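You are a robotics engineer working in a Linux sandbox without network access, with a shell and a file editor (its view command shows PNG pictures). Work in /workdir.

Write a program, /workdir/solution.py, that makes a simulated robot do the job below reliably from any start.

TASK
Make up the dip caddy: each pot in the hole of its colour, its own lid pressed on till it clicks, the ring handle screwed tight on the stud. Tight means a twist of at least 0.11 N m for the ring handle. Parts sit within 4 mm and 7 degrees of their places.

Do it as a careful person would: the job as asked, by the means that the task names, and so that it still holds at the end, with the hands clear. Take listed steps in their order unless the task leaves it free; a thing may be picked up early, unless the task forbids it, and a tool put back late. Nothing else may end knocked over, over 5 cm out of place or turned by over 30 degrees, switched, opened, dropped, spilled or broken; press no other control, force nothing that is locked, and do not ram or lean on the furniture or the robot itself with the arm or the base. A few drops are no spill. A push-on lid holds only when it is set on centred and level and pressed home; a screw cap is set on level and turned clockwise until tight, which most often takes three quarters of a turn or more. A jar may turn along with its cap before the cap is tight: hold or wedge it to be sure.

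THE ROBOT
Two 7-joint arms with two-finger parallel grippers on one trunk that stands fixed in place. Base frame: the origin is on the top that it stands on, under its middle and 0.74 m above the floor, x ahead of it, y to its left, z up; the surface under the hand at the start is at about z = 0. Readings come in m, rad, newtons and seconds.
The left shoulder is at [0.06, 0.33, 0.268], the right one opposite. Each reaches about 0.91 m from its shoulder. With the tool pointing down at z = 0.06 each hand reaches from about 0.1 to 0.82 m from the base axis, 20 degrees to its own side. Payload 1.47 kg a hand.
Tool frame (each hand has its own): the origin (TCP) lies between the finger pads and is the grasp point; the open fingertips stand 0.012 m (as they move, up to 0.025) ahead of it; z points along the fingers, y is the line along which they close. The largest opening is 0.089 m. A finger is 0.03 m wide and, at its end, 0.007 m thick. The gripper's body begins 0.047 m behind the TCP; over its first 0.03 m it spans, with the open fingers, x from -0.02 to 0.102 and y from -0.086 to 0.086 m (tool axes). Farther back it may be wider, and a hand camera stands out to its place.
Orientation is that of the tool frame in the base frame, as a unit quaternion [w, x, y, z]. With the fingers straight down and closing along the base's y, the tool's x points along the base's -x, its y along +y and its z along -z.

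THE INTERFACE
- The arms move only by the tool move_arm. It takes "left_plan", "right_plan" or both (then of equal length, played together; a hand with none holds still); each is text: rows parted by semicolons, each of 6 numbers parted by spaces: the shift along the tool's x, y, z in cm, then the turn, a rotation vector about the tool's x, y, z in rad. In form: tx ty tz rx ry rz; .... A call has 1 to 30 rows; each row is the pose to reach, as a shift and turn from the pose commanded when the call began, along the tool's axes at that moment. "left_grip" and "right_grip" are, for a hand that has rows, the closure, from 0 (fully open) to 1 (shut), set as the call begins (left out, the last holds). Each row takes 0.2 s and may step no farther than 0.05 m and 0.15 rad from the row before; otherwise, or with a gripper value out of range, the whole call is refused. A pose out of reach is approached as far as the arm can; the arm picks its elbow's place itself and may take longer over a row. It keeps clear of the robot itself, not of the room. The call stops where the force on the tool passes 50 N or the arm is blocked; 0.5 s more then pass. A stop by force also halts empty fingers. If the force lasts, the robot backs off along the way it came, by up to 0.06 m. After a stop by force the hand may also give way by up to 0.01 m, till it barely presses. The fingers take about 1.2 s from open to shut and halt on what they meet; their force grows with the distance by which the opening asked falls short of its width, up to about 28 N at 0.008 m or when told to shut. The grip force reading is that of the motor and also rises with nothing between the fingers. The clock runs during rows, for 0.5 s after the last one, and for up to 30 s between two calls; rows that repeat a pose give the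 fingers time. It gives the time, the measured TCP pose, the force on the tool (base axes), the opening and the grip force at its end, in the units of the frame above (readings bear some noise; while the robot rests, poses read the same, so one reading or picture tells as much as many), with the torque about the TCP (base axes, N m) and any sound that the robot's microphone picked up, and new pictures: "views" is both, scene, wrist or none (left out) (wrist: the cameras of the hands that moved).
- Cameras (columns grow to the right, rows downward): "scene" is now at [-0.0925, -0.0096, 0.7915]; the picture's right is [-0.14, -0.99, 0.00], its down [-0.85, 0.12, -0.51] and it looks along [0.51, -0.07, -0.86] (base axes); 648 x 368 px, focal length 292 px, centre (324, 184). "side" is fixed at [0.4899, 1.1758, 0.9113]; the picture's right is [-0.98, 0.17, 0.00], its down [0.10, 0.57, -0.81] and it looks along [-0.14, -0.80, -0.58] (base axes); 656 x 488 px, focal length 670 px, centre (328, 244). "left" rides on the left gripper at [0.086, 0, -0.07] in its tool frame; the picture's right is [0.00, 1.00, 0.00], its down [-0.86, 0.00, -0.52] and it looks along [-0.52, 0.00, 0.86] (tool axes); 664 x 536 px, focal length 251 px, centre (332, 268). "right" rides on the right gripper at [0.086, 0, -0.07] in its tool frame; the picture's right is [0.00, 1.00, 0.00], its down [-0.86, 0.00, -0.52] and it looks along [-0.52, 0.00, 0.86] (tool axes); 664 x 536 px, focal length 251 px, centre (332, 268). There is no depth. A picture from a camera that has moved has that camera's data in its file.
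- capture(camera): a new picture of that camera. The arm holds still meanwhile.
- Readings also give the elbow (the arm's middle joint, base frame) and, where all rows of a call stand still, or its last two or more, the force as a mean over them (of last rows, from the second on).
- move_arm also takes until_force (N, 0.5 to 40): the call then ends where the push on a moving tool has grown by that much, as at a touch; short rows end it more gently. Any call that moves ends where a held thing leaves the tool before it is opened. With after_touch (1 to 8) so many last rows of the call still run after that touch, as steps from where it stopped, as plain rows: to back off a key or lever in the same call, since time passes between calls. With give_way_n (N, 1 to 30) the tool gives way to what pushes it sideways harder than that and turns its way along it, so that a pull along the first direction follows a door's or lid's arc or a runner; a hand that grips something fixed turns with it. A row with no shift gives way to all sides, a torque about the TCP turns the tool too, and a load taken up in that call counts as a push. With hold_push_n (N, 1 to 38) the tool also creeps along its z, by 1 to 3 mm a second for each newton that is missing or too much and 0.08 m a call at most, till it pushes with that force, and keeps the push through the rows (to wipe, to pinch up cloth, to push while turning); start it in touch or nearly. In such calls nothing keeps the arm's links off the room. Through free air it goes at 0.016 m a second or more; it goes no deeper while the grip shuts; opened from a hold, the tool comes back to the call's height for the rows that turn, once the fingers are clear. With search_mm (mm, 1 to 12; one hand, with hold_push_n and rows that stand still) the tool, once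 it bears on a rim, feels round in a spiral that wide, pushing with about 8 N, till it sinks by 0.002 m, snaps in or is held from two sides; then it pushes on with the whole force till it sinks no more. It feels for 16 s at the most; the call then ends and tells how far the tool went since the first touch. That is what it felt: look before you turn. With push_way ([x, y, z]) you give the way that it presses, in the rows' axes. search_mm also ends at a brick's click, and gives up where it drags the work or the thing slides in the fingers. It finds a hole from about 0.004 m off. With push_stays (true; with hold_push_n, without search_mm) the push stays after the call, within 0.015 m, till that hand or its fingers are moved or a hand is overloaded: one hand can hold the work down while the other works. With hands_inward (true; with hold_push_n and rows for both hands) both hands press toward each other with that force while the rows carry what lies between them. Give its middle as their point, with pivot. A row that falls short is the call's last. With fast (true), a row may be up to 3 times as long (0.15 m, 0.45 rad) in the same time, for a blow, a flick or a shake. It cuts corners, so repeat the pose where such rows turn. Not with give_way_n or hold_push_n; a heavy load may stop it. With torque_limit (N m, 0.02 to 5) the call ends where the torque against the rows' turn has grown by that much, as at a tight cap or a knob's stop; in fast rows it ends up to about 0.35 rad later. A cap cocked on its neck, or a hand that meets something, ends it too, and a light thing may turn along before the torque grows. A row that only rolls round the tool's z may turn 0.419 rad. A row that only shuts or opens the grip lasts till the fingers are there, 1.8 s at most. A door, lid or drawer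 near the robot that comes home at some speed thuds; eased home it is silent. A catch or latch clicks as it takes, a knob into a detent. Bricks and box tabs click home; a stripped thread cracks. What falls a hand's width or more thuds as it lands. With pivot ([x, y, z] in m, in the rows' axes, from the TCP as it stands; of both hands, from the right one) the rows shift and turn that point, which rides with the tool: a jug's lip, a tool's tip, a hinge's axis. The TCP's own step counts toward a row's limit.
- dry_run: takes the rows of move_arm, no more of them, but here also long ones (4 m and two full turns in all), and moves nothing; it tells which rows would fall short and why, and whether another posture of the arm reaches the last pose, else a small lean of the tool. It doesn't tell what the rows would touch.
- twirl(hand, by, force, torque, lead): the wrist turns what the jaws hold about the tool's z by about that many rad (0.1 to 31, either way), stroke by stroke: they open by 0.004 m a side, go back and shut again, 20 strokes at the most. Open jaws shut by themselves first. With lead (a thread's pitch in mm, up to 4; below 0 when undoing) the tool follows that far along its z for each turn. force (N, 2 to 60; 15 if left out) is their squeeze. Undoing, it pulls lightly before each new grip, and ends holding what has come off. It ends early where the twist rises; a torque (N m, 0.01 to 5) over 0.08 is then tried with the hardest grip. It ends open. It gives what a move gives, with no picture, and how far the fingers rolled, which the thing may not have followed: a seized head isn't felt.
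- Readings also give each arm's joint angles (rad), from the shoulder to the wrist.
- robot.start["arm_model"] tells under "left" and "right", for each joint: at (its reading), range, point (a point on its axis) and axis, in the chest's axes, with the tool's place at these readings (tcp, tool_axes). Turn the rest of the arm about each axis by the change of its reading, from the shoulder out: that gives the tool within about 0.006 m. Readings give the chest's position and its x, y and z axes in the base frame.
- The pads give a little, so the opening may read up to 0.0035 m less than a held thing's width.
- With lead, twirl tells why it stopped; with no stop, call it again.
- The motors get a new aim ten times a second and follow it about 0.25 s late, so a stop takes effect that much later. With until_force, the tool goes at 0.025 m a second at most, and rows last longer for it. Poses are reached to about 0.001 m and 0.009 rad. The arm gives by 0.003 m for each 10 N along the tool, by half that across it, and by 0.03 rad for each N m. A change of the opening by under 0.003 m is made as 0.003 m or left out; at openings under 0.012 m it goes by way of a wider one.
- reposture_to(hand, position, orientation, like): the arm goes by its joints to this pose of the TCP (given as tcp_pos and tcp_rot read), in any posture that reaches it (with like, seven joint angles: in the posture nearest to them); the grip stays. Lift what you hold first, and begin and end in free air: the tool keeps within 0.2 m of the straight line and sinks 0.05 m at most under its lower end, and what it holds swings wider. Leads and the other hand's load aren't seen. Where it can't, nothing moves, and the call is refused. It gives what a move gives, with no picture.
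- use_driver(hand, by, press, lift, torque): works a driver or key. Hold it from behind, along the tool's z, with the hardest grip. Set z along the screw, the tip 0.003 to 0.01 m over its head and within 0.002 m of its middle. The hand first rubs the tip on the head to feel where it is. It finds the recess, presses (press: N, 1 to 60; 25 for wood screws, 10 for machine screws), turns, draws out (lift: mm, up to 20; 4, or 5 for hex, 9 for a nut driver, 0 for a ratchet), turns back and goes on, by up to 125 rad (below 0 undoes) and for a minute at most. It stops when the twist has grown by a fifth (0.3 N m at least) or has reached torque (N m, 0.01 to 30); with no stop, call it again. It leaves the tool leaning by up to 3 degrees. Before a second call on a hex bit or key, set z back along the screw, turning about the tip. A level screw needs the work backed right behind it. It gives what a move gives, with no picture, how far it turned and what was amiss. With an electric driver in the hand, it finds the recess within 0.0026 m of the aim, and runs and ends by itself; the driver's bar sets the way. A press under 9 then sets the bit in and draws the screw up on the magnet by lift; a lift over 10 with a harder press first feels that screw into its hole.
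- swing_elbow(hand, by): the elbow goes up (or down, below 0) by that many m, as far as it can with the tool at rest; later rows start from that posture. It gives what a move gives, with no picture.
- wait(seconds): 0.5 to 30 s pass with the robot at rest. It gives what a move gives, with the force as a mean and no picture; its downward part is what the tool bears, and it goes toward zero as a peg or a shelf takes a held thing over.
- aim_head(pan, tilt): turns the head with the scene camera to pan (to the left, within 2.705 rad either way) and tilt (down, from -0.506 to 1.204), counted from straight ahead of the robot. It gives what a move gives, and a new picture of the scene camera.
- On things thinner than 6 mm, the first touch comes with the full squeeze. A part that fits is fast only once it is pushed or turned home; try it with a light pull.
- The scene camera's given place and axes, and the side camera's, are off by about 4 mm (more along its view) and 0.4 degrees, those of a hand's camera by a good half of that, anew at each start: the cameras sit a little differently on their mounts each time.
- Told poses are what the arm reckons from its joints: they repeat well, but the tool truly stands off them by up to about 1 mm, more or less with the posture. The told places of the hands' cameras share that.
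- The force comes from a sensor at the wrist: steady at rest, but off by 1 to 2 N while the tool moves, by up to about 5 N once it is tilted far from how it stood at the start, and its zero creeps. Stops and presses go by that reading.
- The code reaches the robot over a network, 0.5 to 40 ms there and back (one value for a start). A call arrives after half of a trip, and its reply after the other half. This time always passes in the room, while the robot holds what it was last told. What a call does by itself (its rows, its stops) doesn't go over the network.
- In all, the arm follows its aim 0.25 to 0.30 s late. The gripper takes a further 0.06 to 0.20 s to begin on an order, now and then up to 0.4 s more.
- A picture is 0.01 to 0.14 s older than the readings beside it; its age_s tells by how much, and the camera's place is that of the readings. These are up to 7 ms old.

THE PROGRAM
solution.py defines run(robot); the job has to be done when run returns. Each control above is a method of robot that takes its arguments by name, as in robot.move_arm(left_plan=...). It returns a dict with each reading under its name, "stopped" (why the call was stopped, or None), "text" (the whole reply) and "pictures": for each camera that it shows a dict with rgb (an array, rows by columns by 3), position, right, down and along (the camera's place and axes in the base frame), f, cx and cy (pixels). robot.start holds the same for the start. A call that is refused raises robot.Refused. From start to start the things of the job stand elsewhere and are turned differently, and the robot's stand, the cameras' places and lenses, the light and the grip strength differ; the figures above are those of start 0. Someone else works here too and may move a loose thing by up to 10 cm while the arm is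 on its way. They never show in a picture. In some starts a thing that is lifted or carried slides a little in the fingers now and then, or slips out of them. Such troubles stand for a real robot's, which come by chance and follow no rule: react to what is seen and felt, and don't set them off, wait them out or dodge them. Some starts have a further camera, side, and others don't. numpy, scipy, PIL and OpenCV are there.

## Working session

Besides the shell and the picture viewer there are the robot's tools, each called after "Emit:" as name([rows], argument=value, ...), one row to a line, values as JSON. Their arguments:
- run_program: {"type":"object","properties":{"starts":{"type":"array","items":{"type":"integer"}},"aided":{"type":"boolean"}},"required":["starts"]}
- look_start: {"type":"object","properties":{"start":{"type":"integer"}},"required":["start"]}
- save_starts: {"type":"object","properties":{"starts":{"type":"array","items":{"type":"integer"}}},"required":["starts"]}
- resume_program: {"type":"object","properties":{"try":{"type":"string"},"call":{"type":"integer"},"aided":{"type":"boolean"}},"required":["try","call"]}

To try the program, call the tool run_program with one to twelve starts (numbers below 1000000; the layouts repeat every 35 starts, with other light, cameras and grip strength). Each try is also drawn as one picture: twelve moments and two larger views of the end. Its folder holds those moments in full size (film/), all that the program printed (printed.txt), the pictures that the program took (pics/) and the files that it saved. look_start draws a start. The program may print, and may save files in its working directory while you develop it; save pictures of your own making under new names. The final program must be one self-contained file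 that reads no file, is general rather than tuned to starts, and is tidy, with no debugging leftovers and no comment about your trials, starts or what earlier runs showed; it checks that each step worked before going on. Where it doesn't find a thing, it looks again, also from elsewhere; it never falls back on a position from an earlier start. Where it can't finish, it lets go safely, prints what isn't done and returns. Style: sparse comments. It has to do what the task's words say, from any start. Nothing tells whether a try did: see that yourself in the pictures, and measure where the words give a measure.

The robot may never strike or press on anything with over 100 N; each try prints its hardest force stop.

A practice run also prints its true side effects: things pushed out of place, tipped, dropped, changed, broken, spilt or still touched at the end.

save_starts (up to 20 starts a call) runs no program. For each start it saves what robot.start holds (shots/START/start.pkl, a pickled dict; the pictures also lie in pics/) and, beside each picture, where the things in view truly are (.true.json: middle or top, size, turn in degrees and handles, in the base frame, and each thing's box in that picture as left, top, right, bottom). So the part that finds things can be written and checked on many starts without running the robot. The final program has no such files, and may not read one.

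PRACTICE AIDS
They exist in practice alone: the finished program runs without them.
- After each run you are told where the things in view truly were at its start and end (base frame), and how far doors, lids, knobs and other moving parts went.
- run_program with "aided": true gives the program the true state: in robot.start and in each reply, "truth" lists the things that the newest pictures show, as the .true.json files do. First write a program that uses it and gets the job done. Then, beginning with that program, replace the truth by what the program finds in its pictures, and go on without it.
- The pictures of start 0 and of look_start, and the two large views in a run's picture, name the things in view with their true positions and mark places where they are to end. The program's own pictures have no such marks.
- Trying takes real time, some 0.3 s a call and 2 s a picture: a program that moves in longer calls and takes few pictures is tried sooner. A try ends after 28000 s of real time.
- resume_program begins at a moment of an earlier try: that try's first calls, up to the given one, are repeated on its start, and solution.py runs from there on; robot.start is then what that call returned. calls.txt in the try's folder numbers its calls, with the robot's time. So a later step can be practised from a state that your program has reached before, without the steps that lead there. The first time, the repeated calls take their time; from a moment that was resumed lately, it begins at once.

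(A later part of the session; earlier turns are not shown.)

```bash
cd /workdir && cat dev/src/b_vision.py
```

```text
# Colours as multiples of the table's.
TINTS = {
    "pot": dict(white=(1.19, 1.20, 1.08), red=(1.02, 0.37, 0.30), green=(0.53, 0.79, 0.35),
                orange=(1.12, 0.64, 0.30), brown=(0.52, 0.35, 0.27), yellow=(1.15, 1.02, 0.32)),
    "lid": dict(white=(1.17, 1.20, 1.25), red=(1.01, 0.38, 0.37), green=(0.41, 0.75, 0.48),
                orange=(1.14, 0.75, 0.30), brown=(0.52, 0.40, 0.33), yellow=(1.15, 1.10, 0.38))}
# A face with more fine contrast than this bears a lid's lettering.
LETTERING = dict(white=0.11, red=0.12, green=0.12, orange=0.06, brown=0.12, yellow=0.06)
TABLE_MIDDLE, TABLE_HALF = np.array([0.26, 0.0]), np.array([0.44, 0.95])


def tint_cost(colour, tint):
    """How far a colour is from a tint under some shade and some glare."""
    shade, glare = np.meshgrid(np.geomspace(0.4, 2, 25), np.linspace(0, 0.9, 16) ** 2)
    shown = (shade[..., None] * np.power(tint, 2.2) + glare[..., None]) ** (1 / 2.2)
    return np.min((((shown - colour) / 0.04) ** 2).sum(-1) + (np.log(shade) / 0.5) ** 2 + glare / 0.2)


def level_grid(centre, half, step, z):
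    x, y = (middle + np.arange(-reach, reach, step) for middle, reach in zip(centre[:2], np.broadcast_to(half, 2)))
    return np.stack(np.broadcast_arrays(x[:, None], y, z), -1)


def peaks(score, least, apart):
    """Indices of a map's local maxima, the best first."""
    score = np.nan_to_num(score)
    found = np.argwhere((score == ndimage.maximum_filter(score, apart)) & (score > least))
    return [tuple(index) for index in found[np.argsort(-score[tuple(found.T)])]]


def edge_field(image):
    """For each pixel, a complex number: twice the angle of its gradient, of size about 1 on a clear edge."""
    smooth = cv2.GaussianBlur(image, (5, 5), 0.8)
    slope = np.nan_to_num(cv2.Sobel(smooth, -1, 1, 0) + 1j * cv2.Sobel(smooth, -1, 0, 1)) / 8
    energy = (np.abs(slope) ** 2).sum(-1)
    around = np.maximum(energy, 1.5 * cv2.GaussianBlur(energy, (0, 0), 1.5))
    return (slope ** 2).sum(-1) / (around + 0.018 ** 2)


# An outline has rows of a point, its tangent, and the change of colour from its left to its right.
ANY, PALER, GREYER = np.zeros(3), np.full(3, 0.58), np.array([-1, -1, 2])


def circle(centre, radius, change=ANY, count=48, plane=np.eye(3)[:2]):
    angle = np.linspace(0, 2 * np.pi, count, endpoint=False)
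    outward, tangent = unit(angle)[:, :2] @ plane, unit(angle + np.pi / 2)[:, :2] @ plane
    return np.c_[centre + radius * outward, tangent, np.tile(change, (count, 1))]


def line(start, end, count, change=ANY):
    return np.c_[np.linspace(start, end, count), np.tile(np.r_[end - start, change], (count, 1))]


def tube_outline(spine, radius, eye):
    aside = np.cross(spine[:, 3:6], eye - spine[:, :3])
    aside = np.pad(radius * aside / np.linalg.norm(aside, axis=1, keepdims=True), ((0, 0), (0, 6)))
    return np.vstack([spine + aside, spine - aside])


def silhouette(corners, picture, change, count=32):
    """The outline of a convex solid."""
    hull = corners[cv2.convexHull(picture.project(corners).astype(np.float32), clockwise=True, returnPoints=False).ravel()]
    sides = np.roll(hull, -1, 0) - hull
    ends = np.r_[0, np.linalg.norm(sides, axis=1).cumsum()]
    share, side = np.modf(np.interp(np.arange(count) / count * ends[-1], ends, np.arange(len(ends))))
    side = side.astype(int)
    return np.c_[hull[side] + share[:, None] * sides[side], sides[side], np.tile(change, (count, 1))]


def drum_outline(foot, axis, radius, height, eye):
    """The rims of a solid cylinder as far as they show from eye."""
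    sight = eye - foot - axis * ((eye - foot) @ axis)
    plane = np.array([sight, np.cross(axis, sight)]) / np.linalg.norm(sight)
    facing = circle(0, 1)[:, 0] * np.linalg.norm(sight) > 1.3 * radius
    return np.vstack([circle(foot + along * axis, radius, plane=plane)[facing | (side * ((eye - foot) @ axis - along) > 0)]
                      for along, side in ((0, -1), (height, 1))])


def disc_outline(kind, foot, eye):
    if kind == "lid":
        return drum_outline(foot - 0.0008 * UP, UP, LID_R, LID_EDGE + 0.0008, eye)
    # The rim hides the near edge of the dip, so that the edge seen is higher there.
    bearing = np.arctan2(*(eye - foot)[1::-1])
    return circle(foot + DIP_H * UP, DIP_R, GREYER, plane=np.array([unit(bearing) + 0.055 * UP, unit(bearing + np.pi / 2)]))


def caddy_outline(pose, eye):
    corners = to_world(pose, CADDY_HALF * [(1, 1), (-1, 1), (-1, -1), (1, -1)], 0)
    sides = []
    for start, end in zip(corners, np.roll(corners, -1, 0)):
        top = UP * CADDY_TOP * (np.cross(end - start, eye - start)[2] > 0)
        sides.append(line(start + top, end + top, 34, PALER)[2:-2])
    return np.vstack(sides + [circle(hole, radius, change, 24) for hole in to_world(pose, HOLES, CADDY_TOP)
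                              for radius, change in ((HOLE_R, PALER), (COLLAR_R, -PALER))])


def knob_outline(handle, picture):
    rims = [circle(handle.foot + along * handle.axis, KNOB_R, plane=handle.section)[:, :3] for along in (0, KNOB_H)]
    return silhouette(np.vstack(rims), picture, PALER)


def stem_outline(handle, eye):
    foot, axis = handle.foot, handle.axis
    ring = circle(foot + RING_AT * axis, RING_R, count=18, plane=np.array([axis, unit(handle.yaw + handle.lying * np.pi / 2)]))
    return np.vstack([tube_outline(line(foot + 0.03 * axis, foot + 0.072 * axis, 10), SHAFT_R, eye),
                      tube_outline(ring, WIRE_R, eye)])


def turned_outline(outline, pivot, angle):
    points = to_world(np.r_[pivot[:2], angle], outline[:, :2] - pivot[:2], outline[:, 2])
    return np.c_[points, turned(outline[:, 3:5], angle), outline[:, 5:]]


def leaflet_corners(pose):
    low = LEAFLET_HALF * [(-1, 1), (-1, -1)]
    high = low[::-1] + (LEAFLET_H / np.tan(LEAFLET_LEAN), 0)
    return np.vstack([to_world(pose, low, 0), to_world(pose, high, LEAFLET_H)])


def leaflet_outline(pose):
    corners = leaflet_corners(pose)
    return np.vstack([line(start, end, 16)[1:-1] for start, end in zip(corners, np.roll(corners, -1, 0))])


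def hand_solids(width):
    """What a hand's camera sees of the hand, as convex solids in the tool frame."""
    tip, half = tip_ahead(width), width / 2
    sections = ((tip - 0.001, 0.001, 0.007), (tip - 0.03, 0.001, 0.012), (tip - 0.045, 0, 0.022), (-0.047, -0.002, 0.04))
    fingers = [[(x, side * (half + y), z) for x in (-0.015, 0.015) for z, *ys in pair for y in ys]
               for side in (-1, 1) for pair in zip(sections, sections[1:])]
    return np.array(fingers + [list(itertools.product((-0.03, 0.02), (-0.1, 0.1), (-0.043, -0.07)))])


class Picture:
    """A picture whose colours are multiples of the table's; they are NaN where the view is blocked."""

    def __init__(self, camera, data, mount):
        self.camera = camera
        rgb = data["rgb"].astype(np.float32)
        some = rgb[:400:3, ::3].reshape(-1, 3) + 1
        hue, table = some / some.mean(1, keepdims=True), np.array([1.04, 1.02, 0.94])
        for tolerance in (0.08, 0.04):
            pale = (np.abs(hue - table / table.mean()).max(1) < tolerance) & (some.mean(1) > 110)
            table = np.median(some[pale], axis=0) if pale.sum() > 100 else 170 * table / table.mean()
        self.rgb = rgb / table.astype(np.float32)
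        self.field = edge_field(self.rgb)
        self.focal, self.centre = data["f"], np.array([data["cx"], data["cy"]]) - 0.5
        self.told_eye = np.array(data["position"], float)
        self.told_axes = Rotation.from_matrix(np.c_[data["right"], data["down"], data["along"]]).as_matrix()
        self.remount(mount)

    def remount(self, mount):
        """Corrects the camera's place by a shift and a turn in its own axes."""
        self.eye = self.told_eye + self.told_axes @ mount[:3]
        self.axes = self.told_axes @ Rotation.from_rotvec(mount[3:]).as_matrix()
        return self

    def without(self, solids):
        """A copy in which convex solids, each given by its corners, block the view."""
        other = copy.copy(self)
        blocked = np.zeros(self.rgb.shape[:2], np.uint8)
        for corners in solids:
            if ((corners - self.eye) @ self.axes[:, 2]).max() > 0.02:
                cv2.fillConvexPoly(blocked, self.hull(corners), 1)
        other.rgb = np.where(cv2.dilate(blocked, np.ones((5, 5)))[..., None], np.float32(np.nan), self.rgb)
        return other

    def project(self, points):
        seen = (points - self.eye) @ self.axes
        return self.centre + self.focal * seen[..., :2] / np.maximum(seen[..., 2:], 0.01)

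    def hull(self, corners):
        return cv2.convexHull(self.project(corners).round().astype(np.int32))

    def covers(self, corners, point):
        return cv2.pointPolygonTest(self.hull(corners), tuple(self.project(point)), False) >= 0

    def pixel_size(self, point):
        return np.linalg.norm(point - self.eye) / self.focal

    def reaches(self, point, slack):
        """Shrinking ranges, in pixels, in which to look for the edges of a thing that may be off by slack."""
        first = max(slack / self.pixel_size(point), 3)
        return np.geomspace(first, 1.5, int(np.log(first) / 0.5) + 1)

    def pixels(self, uv):
        u, v = uv.reshape(len(uv), -1, 2).clip(-9, 9999).astype(np.float32).transpose(2, 0, 1)
        return cv2.remap(self.rgb, u, v, cv2.INTER_LINEAR, borderValue=(np.nan,) * 3).reshape(*uv.shape[:-1], 3)

    def colours(self, points):
        return self.pixels(self.project(points))

    def trace(self, outline):
        """Where an outline lies in the picture, and its normals there."""
        uv = self.project(outline[..., :3])
        way = self.project(outline[..., :3] + 1e-4 * outline[..., 3:6]) - uv
        return uv, np.stack([-way[..., 1], way[..., 0]], -1) / (np.linalg.norm(way, axis=-1, keepdims=True) + 1e-12)

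    def agreement(self, outline):
        """How well the picture's edges run along each point of an outline; NaN where that is not seen."""
        uv, normal = self.trace(outline)
        index = np.round(uv).clip(0, np.array(self.field.shape[::-1]) - 1)
        u, v = np.moveaxis(index.astype(int), -1, 0)
        along = (self.field[v, u] * (normal[..., 0] - 1j * normal[..., 1]) ** 2).real
        return np.where((np.abs(index - uv).max(-1) < 1) & np.isfinite(self.rgb[v, u, 0]), along, np.nan)

    def edges(self, outline, reach):
        """For each point of an outline: the nearest strong edge within reach pixels, normal, weight, and if it is in view."""
        uv, normal = self.trace(outline)
        steps = np.arange(-reach - 1, reach + 1.1, 0.5)
        profile = self.pixels(uv[:, None] + steps[:, None] * normal[:, None])
        slope = 2 * ndimage.gaussian_filter1d(profile, 1.3, axis=1, order=1, mode="nearest")
        change = outline[:, None, 6:]
        strength = np.where(change.any(-1), (slope * change).sum(-1), np.linalg.norm(slope, axis=-1))
        strength = np.nan_to_num(strength).clip(0)
        before, here, after = strength[:, :-2], strength[:, 1:-1], strength[:, 2:]
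        merit = np.sqrt(here) * np.exp(-(steps[1:-1] / reach) ** 2) * (here >= before) * (here > after)
        best = np.arange(len(uv)), merit.argmax(1)
        offset = steps[1:-1][best[1]] + 0.25 * (before - after)[best] / np.minimum(before - 2 * here + after, -1e-9)[best]
        seen = np.isfinite(profile).all((1, 2))
        weight = np.clip(here[best] / 0.03 - 0.25, 0, 1) * (merit[best] > 0) * seen
        return uv + offset.clip(-reach - 1, reach + 1)[:, None] * normal, normal, weight, seen

    def roundness(self, grid, radius):
        """How well edges follow a circle round each point of a level grid."""
        view = self.colours(grid)
        radius = radius / (grid[1, 0, 0] - grid[0, 0, 0])
        steps = np.arange(-int(radius) - 3, int(radius) + 4)
        offset = steps + 1j * steps[:, None]
        ring = np.exp(-(np.abs(offset) - radius) ** 2 / 1.2)
        kernel, field = ring * np.exp(2j * np.angle(offset)) / ring.sum(), edge_field(view)
        score = cv2.filter2D(field.real.astype(float), -1, kernel.real) + cv2.filter2D(field.imag.astype(float), -1, kernel.imag)
        seen = cv2.filter2D(np.isfinite(view[..., 0]).astype(float), -1, ring / ring.sum())
        return np.where(np.isfinite(view[..., 0]), score / np.maximum(seen, 0.7), 0)

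    def darkness(self, points):
        return np.clip((0.8 - self.colours(points).max(-1)) / 0.25, 0, 1)


def fit(model, guess, spread, reaches, in_view=0.7):
    """Draws the (picture, outline) pairs of model(params) onto the edges seen; gives params and the share that match."""
    params = np.array(guess, float)

    def misses(trial):
        return ((np.vstack([picture.project(outline[:, :3]) for picture, outline in model(trial)]) - uv) * normal).sum(1)

    for reach in reaches:
        edges = [picture.edges(outline, reach) for picture, outline in model(params)]
        uv, normal, weight, seen = map(np.concatenate, zip(*edges))
        miss, step = misses(params), np.zeros(len(params))
        slopes = np.array([misses(params + 1e-3 * change) - miss for change in np.diag(spread)]) / 1e-3
        for _ in range(6):
            pull = slopes * weight / (1 + ((miss + step @ slopes) / (reach / 4)) ** 2)
            step = -np.linalg.solve(pull @ slopes.T + np.eye(len(params)), pull @ miss + (params - guess) / spread)
        params += step * spread
    along = np.concatenate([np.where(outline[:, 6:].any(1), 1, picture.agreement(outline)) for picture, outline in model(params)])
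    match = along.clip(0) * np.exp(-((miss + step @ slopes) / 1.2) ** 2) * weight
    return params, np.nansum(match) / max(seen.sum(), in_view * len(seen))


def fit_shift(picture, outline, spread, reaches):
    """The shift that draws an outline onto the edges seen, and the share that match."""
    return fit(lambda shift: [(picture, outline + np.r_[shift, np.zeros(6)])], np.zeros(3), np.array(spread), reaches)


def mean_of(maps):
    maps = np.array(maps)
    return np.nansum(maps, 0) / np.maximum(np.isfinite(maps).sum(0), 1), np.isfinite(maps).any(0)


def fit_caddy(pictures, guess, spread=(0.01, 0.01, 0.05), reaches=(6, 4, 2.5, 1.5)):
    return fit(lambda pose: [(picture, caddy_outline(pose, picture.eye)) for picture in pictures],
               guess, np.array(spread), reaches, 0.15)


def seek_caddy(pictures):
    """The dark slab that best shows the caddy's outline: its pose, and the share of the outline that matches."""
    grid = level_grid(TABLE_MIDDLE, TABLE_HALF, 0.005, CADDY_TOP)
    dark, seen = mean_of([picture.darkness(grid) for picture in pictures])
    yaws, around = np.radians(np.arange(-90, 90, 4)), level_grid((0, 0), 0.1925, 0.005, 0) + 0.0025
    scores = []
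    for yaw in yaws:
        gap = box_gap(around - UP, np.array([0, 0, yaw]), CADDY_HALF, 0)
        slab, margin = gap < 0, (gap > 0.008) & (gap < 0.035)
        scores.append(cv2.filter2D((dark - 0.4) * seen, -1, slab / slab.sum() - margin / margin.sum()))
    fits = [fit_caddy(pictures, np.r_[grid[i, j, :2], yaws[k]]) for k, i, j in peaks(np.array(scores), 0.2, 9)[:4]]
    return max(fits, key=lambda found: found[1], default=(None, 0))


def seek_leaflet(pictures, caddy):
    """The pose behind the caddy at which the leaflet's outline shows best, and the share of it that matches."""
    grid = level_grid(caddy[:2] + (0.3, 0), (0.2, 0.3), 0.006, 0)
    options = []
    for yaw in np.radians(np.arange(-14, 15, 2)):
        outlines = leaflet_outline(np.array([0, 0, yaw]))[::2] + np.pad(grid, ((0, 0), (0, 0), (0, 6)))[:, :, None]
        score = np.nansum(pictures[-1].agreement(outlines), -1)
        options += [(score[index], np.r_[grid[index][:2], yaw]) for index in peaks(score, 0, 5)[:3]]
    fits = [fit(lambda pose: [(picture, leaflet_outline(pose)) for picture in pictures], guess, np.array([0.01, 0.01, 0.03]),
                (5, 3, 2), 0.1) for _, guess in sorted(options, key=lambda option: -option[0])[:8]]
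    return max(fits, key=lambda found: found[1], default=(None, 0))


@dataclass(eq=False)
class Sighting:
    """Something like a part in one picture, with the log odds for each colour that it may have."""
    picture: Picture
    part: Part
    odds: dict

    @property
    def height(self):
        return {"pot": DIP_H, "lid": LID_EDGE, "handle": 0.005}[self.part.kind]

    def apply(self, part):
        part.foot, part.lying = self.part.foot, self.part.lying
        part.yaw = self.part.yaw if part.lying else part.yaw + wrap(2 * (self.part.yaw - part.yaw)) / 2


def sight_discs(picture, kind, grid, allowed):
    """Pots or lids that stand on the allowed points of a level grid."""
    radius, top = (DIP_R, DIP_H) if kind == "pot" else (LID_R, LID_EDGE)
    roundness = picture.roundness(grid + top * UP, radius) * allowed
    for index in peaks(roundness, 0.38, 9)[:24]:
        foot = grid[index]
        shift, match = fit_shift(picture, disc_outline(kind, foot, picture.eye), (0.005, 0.005, 1e-6),
                                 picture.reaches(foot, 0.0025))
        face = picture.colours(level_grid(foot + shift, 0.0145, 0.0007, foot[2] + top))
        seen = np.isfinite(face[..., 0])
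        if seen.mean() > 0.6:
            colour = np.median(face[seen], 0)
            grey = np.where(seen, face.mean(-1), colour.mean())
            lettering = np.percentile(np.abs(grey - ndimage.median_filter(grey, 13)), 96)
            close, odds = np.interp(picture.pixel_size(foot), (0.001, 0.002), (1, 0.7)), {}
            for name, tint in TINTS[kind].items():
                lidlike = 5.5 * close * np.log(np.clip(lettering / (close * LETTERING[name]), 0.45, 2.2))
                odds[name] = (7 * roundness[index] + 12 * match - 3.8 * np.sqrt(tint_cost(colour, tint)) - 8.3
                              + (lidlike if kind == "lid" else -lidlike))
            yield Sighting(picture, Part(kind, foot=foot + shift), odds)


def sight_handles(picture, grid, allowed):
    """Dark knobs with a shaft and a ring, lying or standing on the allowed points of a level grid."""
    dark = np.nan_to_num(picture.darkness(grid + KNOB_R * UP), nan=0.3)
    step = grid[1, 0, 0] - grid[0, 0, 0]
    blob = cv2.GaussianBlur(dark, (0, 0), 0.006 / step) - cv2.GaussianBlur(dark, (0, 0), 0.03 / step)
    for index, lying in itertools.product(peaks(blob * allowed, 0.3, 11)[:6], (True, False)):
        ray = grid[index] + KNOB_R * UP - picture.eye
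        knob = picture.eye + ray * ((KNOB_R - 0.001 if lying else KNOB_H / 2) - picture.eye[2]) / ray[2]
        handles = [Part("handle", yaw=yaw, lying=lying) for yaw in np.radians(range(0, 360, 3) if lying else range(0, 180, 9))]
        for handle in handles:
            handle.foot = knob - KNOB_H / 2 * handle.axis
        stems = np.array([stem_outline(handle, picture.eye) for handle in handles])
        handle = handles[np.nansum(picture.agreement(stems), -1).argmax()]
        shift, knob_match = fit_shift(picture, knob_outline(handle, picture), (0.005, 0.005, 1e-6), picture.reaches(knob, 0.006))
        handle.foot = handle.foot + shift
        outline = np.vstack([knob_outline(handle, picture), stem_outline(handle, picture.eye)])
        turn, match = fit(lambda trial: [(picture, turned_outline(outline, knob + shift, trial[0]))], np.zeros(1),
                          np.array([0.1]), picture.reaches(knob, 0.003))
        handle.yaw += turn[0]
        handle.foot = knob + shift - KNOB_H / 2 * handle.axis
        yield Sighting(picture, handle, {"ring": 12 * knob_match + 28 * match + 5 * blob[index] - (22 if lying else 25.5)})


def identify(sightings, parts):
    """The best sighting of each part that shows; what one part accounts for is not used for another."""
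    def odds(part, sighting):
        def near(foot):
            return foot is not None and np.linalg.norm(foot - sighting.part.foot) < 0.02
        return sighting.odds[part.colour] + 4 * near(part.foot) - 3 * sum(map(near, part.missed_at))

    found = {}
    while True:
        options = []
        for part in (part for part in parts if part not in found):
            likely = {seen: odds(part, seen) for seen in sightings if seen.part.kind == part.kind}
            likely = {seen: value for seen, value in likely.items() if value > 0}
            for first in likely:
                group = [seen for seen in likely if np.linalg.norm(seen.part.foot - first.part.foot) < 0.02]
                best = max(group, key=lambda seen: min(likely[seen], 5) / seen.picture.pixel_size(seen.part.foot))
                options.append((sum(likely[seen] for seen in group), likely[best], part, best))
        if not options:
            return found
        *_, part, found[part] = max(options, key=lambda option: option[:2])
        solid = found[part].part.solid()
        sightings = [seen for seen in sightings if not seen.picture.covers(solid, seen.part.foot + seen.height * UP)]


class Eyes:
    """Takes pictures and keeps the scene up to date."""

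    def __init__(self, link, scene):
        self.link, self.scene = link, scene
        self.mounts = {camera: np.zeros(6) for camera in ("left", "right", "scene")}

    def capture(self, camera):
        return Picture(camera, self.link.call("capture", camera=camera)["pictures"][camera], self.mounts[camera])

    def look_down(self, pan):
        self.link.call("aim_head", pan=pan, tilt=1.15)
        return self.capture("scene")

    def look(self, arm):
        """A picture from a hand, less the hand and its load; finds how the load sits in the fingers."""
        picture = self.capture(arm.name).without(arm.position + hand_solids(arm.width) @ arm.axes.T)
        if arm.load is None:
            return picture
        load = replace(arm.load, foot=arm.position + arm.axes @ arm.load_foot, yaw=arm.state[3] - arm.load_spin)
        if abs(arm.state[4] - arm.load_pitch) < 0.05:
            outline = knob_outline(load, picture) if load.kind == "handle" else disc_outline(load.kind, load.foot, picture.eye)
            ways = np.array([unit(arm.state[3]), arm.axes[:, 1], UP])
            shift, match = fit(lambda trial: [(picture, outline + np.r_[trial @ ways, np.zeros(6)])], np.zeros(3),
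                               np.array([0.003, 0.001, 0.0007]), picture.reaches(load.foot, 0.004), 0.4)
            if match > (0.6 if load.kind == "handle" else 0.3):
                load.foot = load.foot + shift @ ways
                arm.load_foot = (load.foot - arm.position) @ arm.axes
        return picture.without([load.solid()])

    def bare(self, picture):
        """The picture less the parts and the leaflet, which hide the caddy."""
        solids = [part.solid() for part in self.scene.parts if part.foot is not None]
        solids = [np.maximum(solid, (-9, -9, CADDY_TOP)) if self.scene.on_caddy(solid[0]) else solid for solid in solids]
        return picture.without(solids + ([] if self.scene.leaflet is None else [leaflet_corners(self.scene.leaflet)]))

    def locate_caddy(self, pictures):
        pose, match = seek_caddy([self.bare(picture) for picture in pictures])
        if match < 0.15:
            raise Trouble("the caddy is nowhere to be seen")
        if self.scene.holes:
            pose[2] = self.scene.caddy[2] + wrap(2 * (pose[2] - self.scene.caddy[2])) / 2
        self.scene.set_caddy(pose)

    def read_collars(self, pictures):
        """Gives each hole the colour of its collar."""
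        costs = []
        for hole in to_world(self.scene.caddy, HOLES, CADDY_TOP):
            collar = circle(hole, (HOLE_R + COLLAR_R) / 2)[:, :3]
            views = [picture.colours(collar) for picture in sorted(pictures, key=lambda seen: seen.pixel_size(hole))]
            colours = [np.nanmedian(view, 0) for view in views if np.isfinite(view).mean() > 0.5][:4]
            costs.append([sum(np.sqrt(tint_cost(colour, TINTS["lid"][name])) for colour in colours) for name in COLOURS])
        self.scene.holes = {COLOURS[name]: HOLES[hole] for hole, name in zip(*linear_sum_assignment(costs))}

    def calibrate(self, camera, pictures):
        """Finds how a camera sits on its mount from its views of the caddy."""
        views = [self.bare(picture) for picture in pictures if picture.camera == camera]
        free = 1e-6 if camera == "scene" else 0.01
        spread = np.r_[free, free, 5 * free, np.repeat((0.004, 0.007) if camera == "scene" else (0.002, 0.004), 3)]
        found, match = fit(lambda trial: [(view.remount(trial[3:]), caddy_outline(trial[:3], view.eye)) for view in views],
                           np.r_[self.scene.caddy, np.zeros(6)], spread, (12, 7, 4, 2.5, 1.5, 1.5)[2 * (camera == "scene"):], 0.1)
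        if match < 0.55:
            raise Trouble(f"the {camera} camera's views of the caddy do not agree")
        self.scene.set_caddy(found[:3])
        self.mounts[camera] = found[3:]
        for picture in pictures:
            picture.remount(self.mounts[picture.camera])

    def locate_leaflet(self, pictures):
        pose, match = seek_leaflet(pictures, self.scene.caddy)
        if match > 0.2:
            self.scene.leaflet = pose

    def check_caddy(self, picture):
        pose, match = fit_caddy([self.bare(picture)], self.scene.caddy, (0.003, 0.003, 0.02),
                                picture.reaches(np.r_[self.scene.caddy[:2], 0], 0.004))
        if match < 0.5:
            raise Moved("the caddy is not where it was")
        self.scene.set_caddy(pose)

    def sightings(self, picture):
        scene = self.scene
        if scene.leaflet is not None:
            picture = picture.without([leaflet_corners(scene.leaflet)])
        area = (picture.eye, 0.32, 0.0015) if picture.eye[2] < 0.3 else (TABLE_MIDDLE, TABLE_HALF, 0.0025)
        table = level_grid(*area, 0)
        free = (box_gap(table - UP, scene.caddy, CADDY_HALF, 0) > 0.01) & (scene.robot_gap(table) > 0.01)
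        found = [*sight_discs(picture, "pot", table, free), *sight_discs(picture, "lid", table, free)]
        if not scene.handle.done:
            found += sight_handles(picture, table, free)
        for kind, level in (("pot", HOLE_FLOOR), ("lid", LID_RESTING)):
            grid = level_grid(scene.caddy, 0.18, area[2], level)
            found += sight_discs(picture, kind, grid, scene.on_caddy(grid))
        return found

    def take_stock(self, pictures):
        """Finds anew all the parts that are not done with."""
        found = identify([seen for picture in pictures for seen in self.sightings(picture)], self.scene.parts)
        for part in self.scene.parts:
            if not part.done:
                part.foot = None
                if part in found:
                    found[part].apply(part)

    def find(self, part, picture):
        """Looks for a part in a close picture, and corrects the places of its neighbours."""
        found = identify(self.sightings(picture), self.scene.parts)
        for other, seen in found.items():
            near = other.foot is not None and np.linalg.norm(other.foot - seen.part.foot) < 0.02
            if other is part or (near and not other.done and picture.pixel_size(other.foot) < 0.001):
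                seen.apply(other)
        if part not in found and not part.done:
            part.missed_at.append(part.foot)
            part.foot = None
        return part in found
```

```bash
cd /workdir && cat dev/src/c_motion.py
```

```text
# A state of a hand is (x, y, z, heading, pitch): the fingers close along a level line, the camera
# stands out towards the heading, and a positive pitch tips the fingers towards the heading.
PITCHES = np.radians([0, -12, 12, -24, 24, 36, 48])
HOVER = 0.06
WRIST = 0.247


def frame(state):
    """The tool's axes as columns, for one state or for rows of them."""
    heading, pitch = np.asarray(state)[..., 3], np.asarray(state)[..., 4, None]
    ahead = unit(heading)
    return np.stack([ahead * np.cos(pitch) + UP * np.sin(pitch), unit(heading - np.pi / 2),
                     ahead * np.sin(pitch) - UP * np.cos(pitch)], -1)


def state_for(point, in_tool, heading, pitch):
    """The state that brings a point of the tool frame to a point of the base frame."""
    state = np.array([0, 0, 0, heading, pitch], float)
    state[:3] = point - frame(state) @ in_tool
    return state


def shifted(state, shift):
    return state + np.r_[shift, 0, 0]


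def raised(state, height):
    return shifted(state, UP * height)


def tip_ahead(width):
    return np.interp(width, [0.01, 0.03, 0.05, 0.06, 0.075, 0.089], [0.025, 0.0245, 0.0225, 0.0207, 0.017, 0.012])


def pinch_state(point, width, heading, pitch):
    """Fingers shut to width on an upright thing, with their lowest edge as high as point."""
    slope = abs(np.sin(pitch))
    inset = min(0.015, 0.0015 / max(slope, 1e-6))
    on_tip = np.array([-np.sign(pitch) * (0.015 - inset), 0, tip_ahead(width)])
    return state_for(point + UP * inset * slope, on_tip, heading, pitch)


def hand_spheres(width):
    """The fingers, and the rest of the hand, as rows of x, y, z, radius in the tool frame."""
    tip, half = tip_ahead(width), width / 2
    fingers = [(x, side * (half + thick), tip - back, 0) for x in np.linspace(-0.015, 0.015, 5) for side in (-1, 1)
               for back, thick in ((0, 0), (0, 0.007), (0.014, 0.013), (0.038, 0.028))]
    body = [(x, y * (half + 0.042), z, 0) for x in (-0.02, 0.02) for y in np.linspace(-1, 1, 7) for z in (-0.047, -0.077)]
    body += [(x, y, z, 0) for x in (0.05, 0.076, 0.102) for y in (-0.025, 0, 0.025) for z in (-0.047, -0.075, -0.1)]
    body += [(0, y, -0.11, 0.04) for y in (-0.025, 0.025)] + [(0, 0, z, 0.05) for z in (-0.16, -0.21, -0.26)]
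    return np.array(fingers), np.array(body)


def between(start, end, step, turn=0.12):
    """States from just after start to end along a straight line."""
    count = max(np.linalg.norm(end[:3] - start[:3]) / step, np.linalg.norm(end[3:] - start[3:]) / turn, 1)
    return np.linspace(start, end, int(np.ceil(count)) + 1)[1:]


def thinned(start, path, step, turn):
    """As few states of a dense path as keep the steps within the limits and the corners in place."""
    path = np.vstack([start, path])
    kept, last = [], 0
    for i in range(1, len(path) - 1):
        way = path[i + 1] - path[last]
        share = (i - last) / (i + 1 - last)
        bend = np.linalg.norm(np.cross(path[i, :3] - path[last, :3], way[:3])) / (np.linalg.norm(way[:3]) + 1e-9)
        if np.linalg.norm(way[:3]) > step or np.linalg.norm(way[3:]) > turn or bend * share > 0.003:
            kept.append(i)
            last = i
    return path[kept + [len(path) - 1]]


class Link:
    """The robot with its newest readings and the sounds heard."""

    def __init__(self, robot):
        self.robot = robot
        self.readings = dict(robot.start)
        self.sounds = []

    def call(self, control, **arguments):
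        try:
            reply = getattr(self.robot, control)(**arguments)
        except self.robot.Refused as refusal:
            raise Trouble(f"{control} was refused: {refusal}") from refusal
        self.readings.update(reply)
        if reply.get("heard"):
            self.sounds.append(str(reply["heard"]))
        return reply


class Arm:
    def __init__(self, name, link, scene):
        self.name, self.link, self.scene = name, link, scene
        self.side = 1 if name == "left" else -1
        self.shoulder = SHOULDERS[name]
        self.load = None
        self.load_foot = None
        self.load_pitch = self.load_width = self.load_spin = 0.0
        self.load_spheres = np.zeros((0, 4))
        self.parked = False
        self.hopeless = set()
        self.heading = self.bearing(self.position) + self.side * self.read("joint angles")[6]

    def read(self, what):
        return np.array(self.link.readings[f"{self.name}_{what}"], float)

    @property
    def position(self):
        return self.read("tcp_pos")

    @property
    def axes(self):
        return Rotation.from_quat(np.roll(self.read("tcp_rot"), -1)).as_matrix()

    @property
    def width(self):
        return float(self.read("width"))

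    @property
    def state(self):
        axes = self.axes
        heading = self.heading + wrap(np.arctan2(axes[0, 1], -axes[1, 1]) - self.heading)
        return np.r_[self.position, heading, np.arctan2(axes[:, 2] @ unit(heading), -axes[2, 2])]

    def bearing(self, point):
        return np.arctan2(point[1] - self.shoulder[1], point[0] - self.shoulder[0])

    def to_polar(self, state):
        bearing = self.bearing(state)
        return np.array([np.hypot(*(state[:2] - self.shoulder[:2])), bearing, state[2], state[3] - bearing, state[4]])

    def from_polar(self, polar):
        reach, bearing, z, twist, pitch = np.asarray(polar).T
        return np.stack([self.shoulder[0] + reach * np.cos(bearing), self.shoulder[1] + reach * np.sin(bearing),
                         z, bearing + twist, pitch], -1)

    def headings(self, point, step=15, through=0.0):
        """Headings that the wrist's range allows over a point."""
        bearing = self.bearing(point)
        twists = wrap(through - bearing) + np.radians(np.arange(-360, 361, step))
        return bearing + twists[np.abs(twists) <= np.radians(200)]

    def strain(self, state):
        """How awkward a state is for the arm; infinite where it is out of reach."""
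        wrist = state[:3] - WRIST * frame(state)[:, 2]
        near, far = np.hypot(*(wrist - self.shoulder)[:2]), np.linalg.norm(wrist - self.shoulder)
        other = np.hypot(*(wrist - self.shoulder * (1, -1, 1))[:2])
        if near < 0.188 or far > 0.715 or other < 0.14:
            return np.inf
        twist = abs(state[3] - self.bearing(state))
        return (0.15 * twist + 1.2 * max(twist - 2.0, 0)
                + 8 * (max(0.24 - near, 0) + max(far - 0.58, 0) + max(0.24 - other, 0)))

    def clearance(self, path, width=None, skip=(), load=None):
        """The least distance between the arm and the room along a path."""
        path = np.atleast_2d(path)
        fingers, body = hand_spheres(self.width if width is None else width)
        spheres = np.vstack([body, fingers, self.load_spheres if load is None else load])
        axes = frame(path)
        points = path[:, None, :3] + np.einsum("nij,kj->nki", axes, spheres[:, :3])
        wrist = path[:, :3] - WRIST * axes[:, :, 2]
        inward = self.shoulder + 0.15 * UP - wrist
        inward /= np.linalg.norm(inward, axis=1, keepdims=True)
        forearm = wrist[:, None] + inward[:, None] * np.array([0.076, 0.15, 0.23])[:, None]
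        return min((self.scene.gap(points, skip) - spheres[:, 3]).min(),
                   (points[:, :len(body), 2] - body[:, 3]).min() - 0.005,
                   self.scene.furniture_gap(forearm).min() - 0.06, forearm[..., 2].min() - 0.07)

    def routes(self, start, goal, width=None, skip=(), load=None):
        """Paths that swing round the arm's column and keep clear of the room, the short ones first."""
        margin = min(0.01, *(self.clearance(end, width, skip, load) - 0.002 for end in (start, goal)))
        a, b = self.to_polar(start), self.to_polar(goal)
        paths = []
        for level, hub in itertools.product((0, 0.12, 0.17, 0.24, 0.31), (None, 0.3, 0.4, 0.22)):
            if 0 < level <= min(a[2], b[2]):
                continue
            high = [np.r_[end[:2], max(end[2], level), end[3:]] for end in (a, b)]
            inner = [np.r_[hub, end[1:]] for end in high if hub]
            corners = [a, high[0], *inner, high[1], b]
            legs = [np.linspace(p, q, 2 + int(np.linalg.norm((q - p) * (1, 0.6, 1, 0.25, 0.25)) / 0.006))[1:]
                    for p, q in zip(corners, corners[1:]) if np.any(p != q)]
            paths.append(self.from_polar(np.vstack(legs or [b[None]])))
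        for path in sorted(paths, key=len):
            if self.clearance(path[::-3], width, skip, load) >= margin:
                yield path

    def rows(self, path):
        axes, previous, rows = self.axes, np.zeros(3), []
        for state in path:
            turn = Rotation.from_matrix(axes.T @ frame(state)).as_rotvec()
            other = turn * (1 - 2 * np.pi / max(np.linalg.norm(turn), 1e-9))
            previous = min(turn, other, key=lambda option: np.linalg.norm(option - previous))
            rows.append(" ".join(f"{value:.4f}" for value in (*(100 * (state[:3] - self.position) @ axes), *previous)))
        return {f"{self.name}_plan": "; ".join(rows)}

    def rehearse(self, *paths):
        """What a dry run has against these paths, played one after the other; empty if nothing."""
        rows = thinned(self.state, np.vstack(paths), 0.15, 0.6)
        if len(rows) > 30:
            rows = rows[np.linspace(0, len(rows) - 1, 30).round().astype(int)]
        try:
            text = self.link.robot.dry_run(**self.rows(rows))["text"]
        except self.link.robot.Refused as refusal:
            return str(refusal)
        return text if "fall short" in text else ""

    def plan(self, goal, then=(), start=None, after=(), **hand):
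        """A path to goal from which the paths of then can be played, or None."""
        end = tuple(np.round(then[-1][-1] if then else goal, 3))
        if end in self.hopeless:
            return None
        for path in itertools.islice(self.routes(self.state if start is None else start, goal, **hand), 4):
            objection = self.rehearse(*after, path, *then)
            if not objection:
                return path
            if "no clear posture" in objection:
                self.hopeless.add(end)
                break
        return None

    def nearest(self, path):
        turn = np.abs(wrap(path[:, 3:] - self.state[3:])).sum(1)
        return np.argmin(np.linalg.norm(path[:, :3] - self.position, axis=1) + 0.05 * turn)

    def follow(self, path, **options):
        """Plays a path and tells why it stopped early, if it did."""
        self.parked = False
        for first in range(0, len(path), 30):
            rows = path[first:first + 30]
            reply = self.link.call("move_arm", **self.rows(rows), **options)
            self.heading = rows[self.nearest(rows), 3]
            self.feel_load()
            if reply["stopped"]:
                return reply["stopped"]
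        return None

    def feel_load(self):
        if self.load and self.width < self.load_width - 0.002:
            part = self.load
            self.forget_load()
            raise Moved(f"{part} slipped out of the fingers")

    def misses(self, state, shift=0.004, turn=0.05):
        error = self.state - state
        return np.linalg.norm(error[:3]) > shift or np.abs(error[3:]).max() > turn

    def travel(self, path, retrace=True):
        """Plays a path to its end, or else goes back the way it came."""
        step, start = 0.028 if self.load else 0.042, self.state
        stopped = self.follow(thinned(start, path, step, 0.125))
        if not stopped and self.misses(path[-1]) and not self.misses(path[-1], 0.015, 0.1):
            stopped = self.follow(path[-1:])
        if stopped or self.misses(path[-1]):
            if retrace:
                back = np.vstack([start, path])[self.nearest(path)::-1]
                self.follow(thinned(self.state, np.vstack([between(self.state, back[0], 0.006, 0.03), back]), step, 0.125))
            raise Blocked(f"the {self.name} hand did not get there: {stopped or 'it fell short'}")

    def slide(self, goal):
        self.travel(between(self.state, goal, 0.006, 0.03), retrace=False)

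    def go(self, goal, then=(), path=None):
        """Travels to goal if there is a way; tells whether it got there."""
        path = self.plan(goal, then) if path is None else path
        try:
            if path is not None:
                self.travel(path)
        except Blocked:
            return False
        return path is not None

    def lower(self, goal, force):
        """Goes over goal and down to it, gently at the end; tells whether it touched on the way."""
        over = np.r_[goal[:2], self.position[2], goal[3:]]
        slow = raised(goal, min(0.012, over[2] - goal[2]))
        path = np.vstack([between(self.state, over, 0.005), between(over, slow, 0.005), between(slow, goal, 0.0015)])
        stopped = self.follow(path, until_force=force)
        if stopped and "as much as was asked" not in stopped:
            raise Trouble(f"the {self.name} hand was stopped: {stopped}")
        return bool(stopped)

    def nudge(self, shift):
        """A small step from the commanded pose, which keeps up a push."""
        row = " ".join(f"{value:.4f}" for value in 100 * shift @ self.axes) + " 0 0 0"
        return self.link.call("move_arm", **{f"{self.name}_plan": row})["stopped"]

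    def twist(self, angle, step=0.15, rest=0, **options):
        """Rolls the tool clockwise about its own axis, from the commanded pose."""
        turns = list(np.linspace(0, angle, int(np.ceil(abs(angle) / step)) + 1)[1:]) + [angle] * rest
        start = self.state[3]
        plan = "; ".join(f"0 0 0 0 0 {turn:.4f}" for turn in turns)
        stopped = self.link.call("move_arm", **{f"{self.name}_plan": plan}, **options)["stopped"]
        self.heading = start - angle / 2
        return stopped

    def grip(self, width):
        closure = float(np.clip(1 - width / 0.089, 0, 1))
        self.link.call("move_arm", **{f"{self.name}_plan": "0 0 0 0 0 0", f"{self.name}_grip": closure})
        return self.width

    def take(self, part, pitch):
        """Notes that the fingers hold a part, which is upright when the tool has this pitch."""
        spheres = part.spheres()
        self.load, self.load_pitch, self.load_width = part, pitch, self.width
        self.load_spin = self.state[3] - part.yaw
        self.load_foot = (part.foot - self.position) @ self.axes
        self.load_spheres = np.c_[(spheres[:, :3] - self.position) @ self.axes, spheres[:, 3]]
        part.foot = None

    def forget_load(self):
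        self.load, self.load_spheres = None, np.zeros((0, 4))

    def park(self):
        """Swings the arm out to its own side, where it leaves the table to the other arm and the head."""
        if not self.parked:
            self.parked = any(self.go(self.from_polar([reach, self.side * 1.4, 0.27, 0, 0])) for reach in (0.52, 0.42, 0.32))
        if not self.parked:
            raise Trouble(f"the {self.name} arm finds no way out to its side")
```

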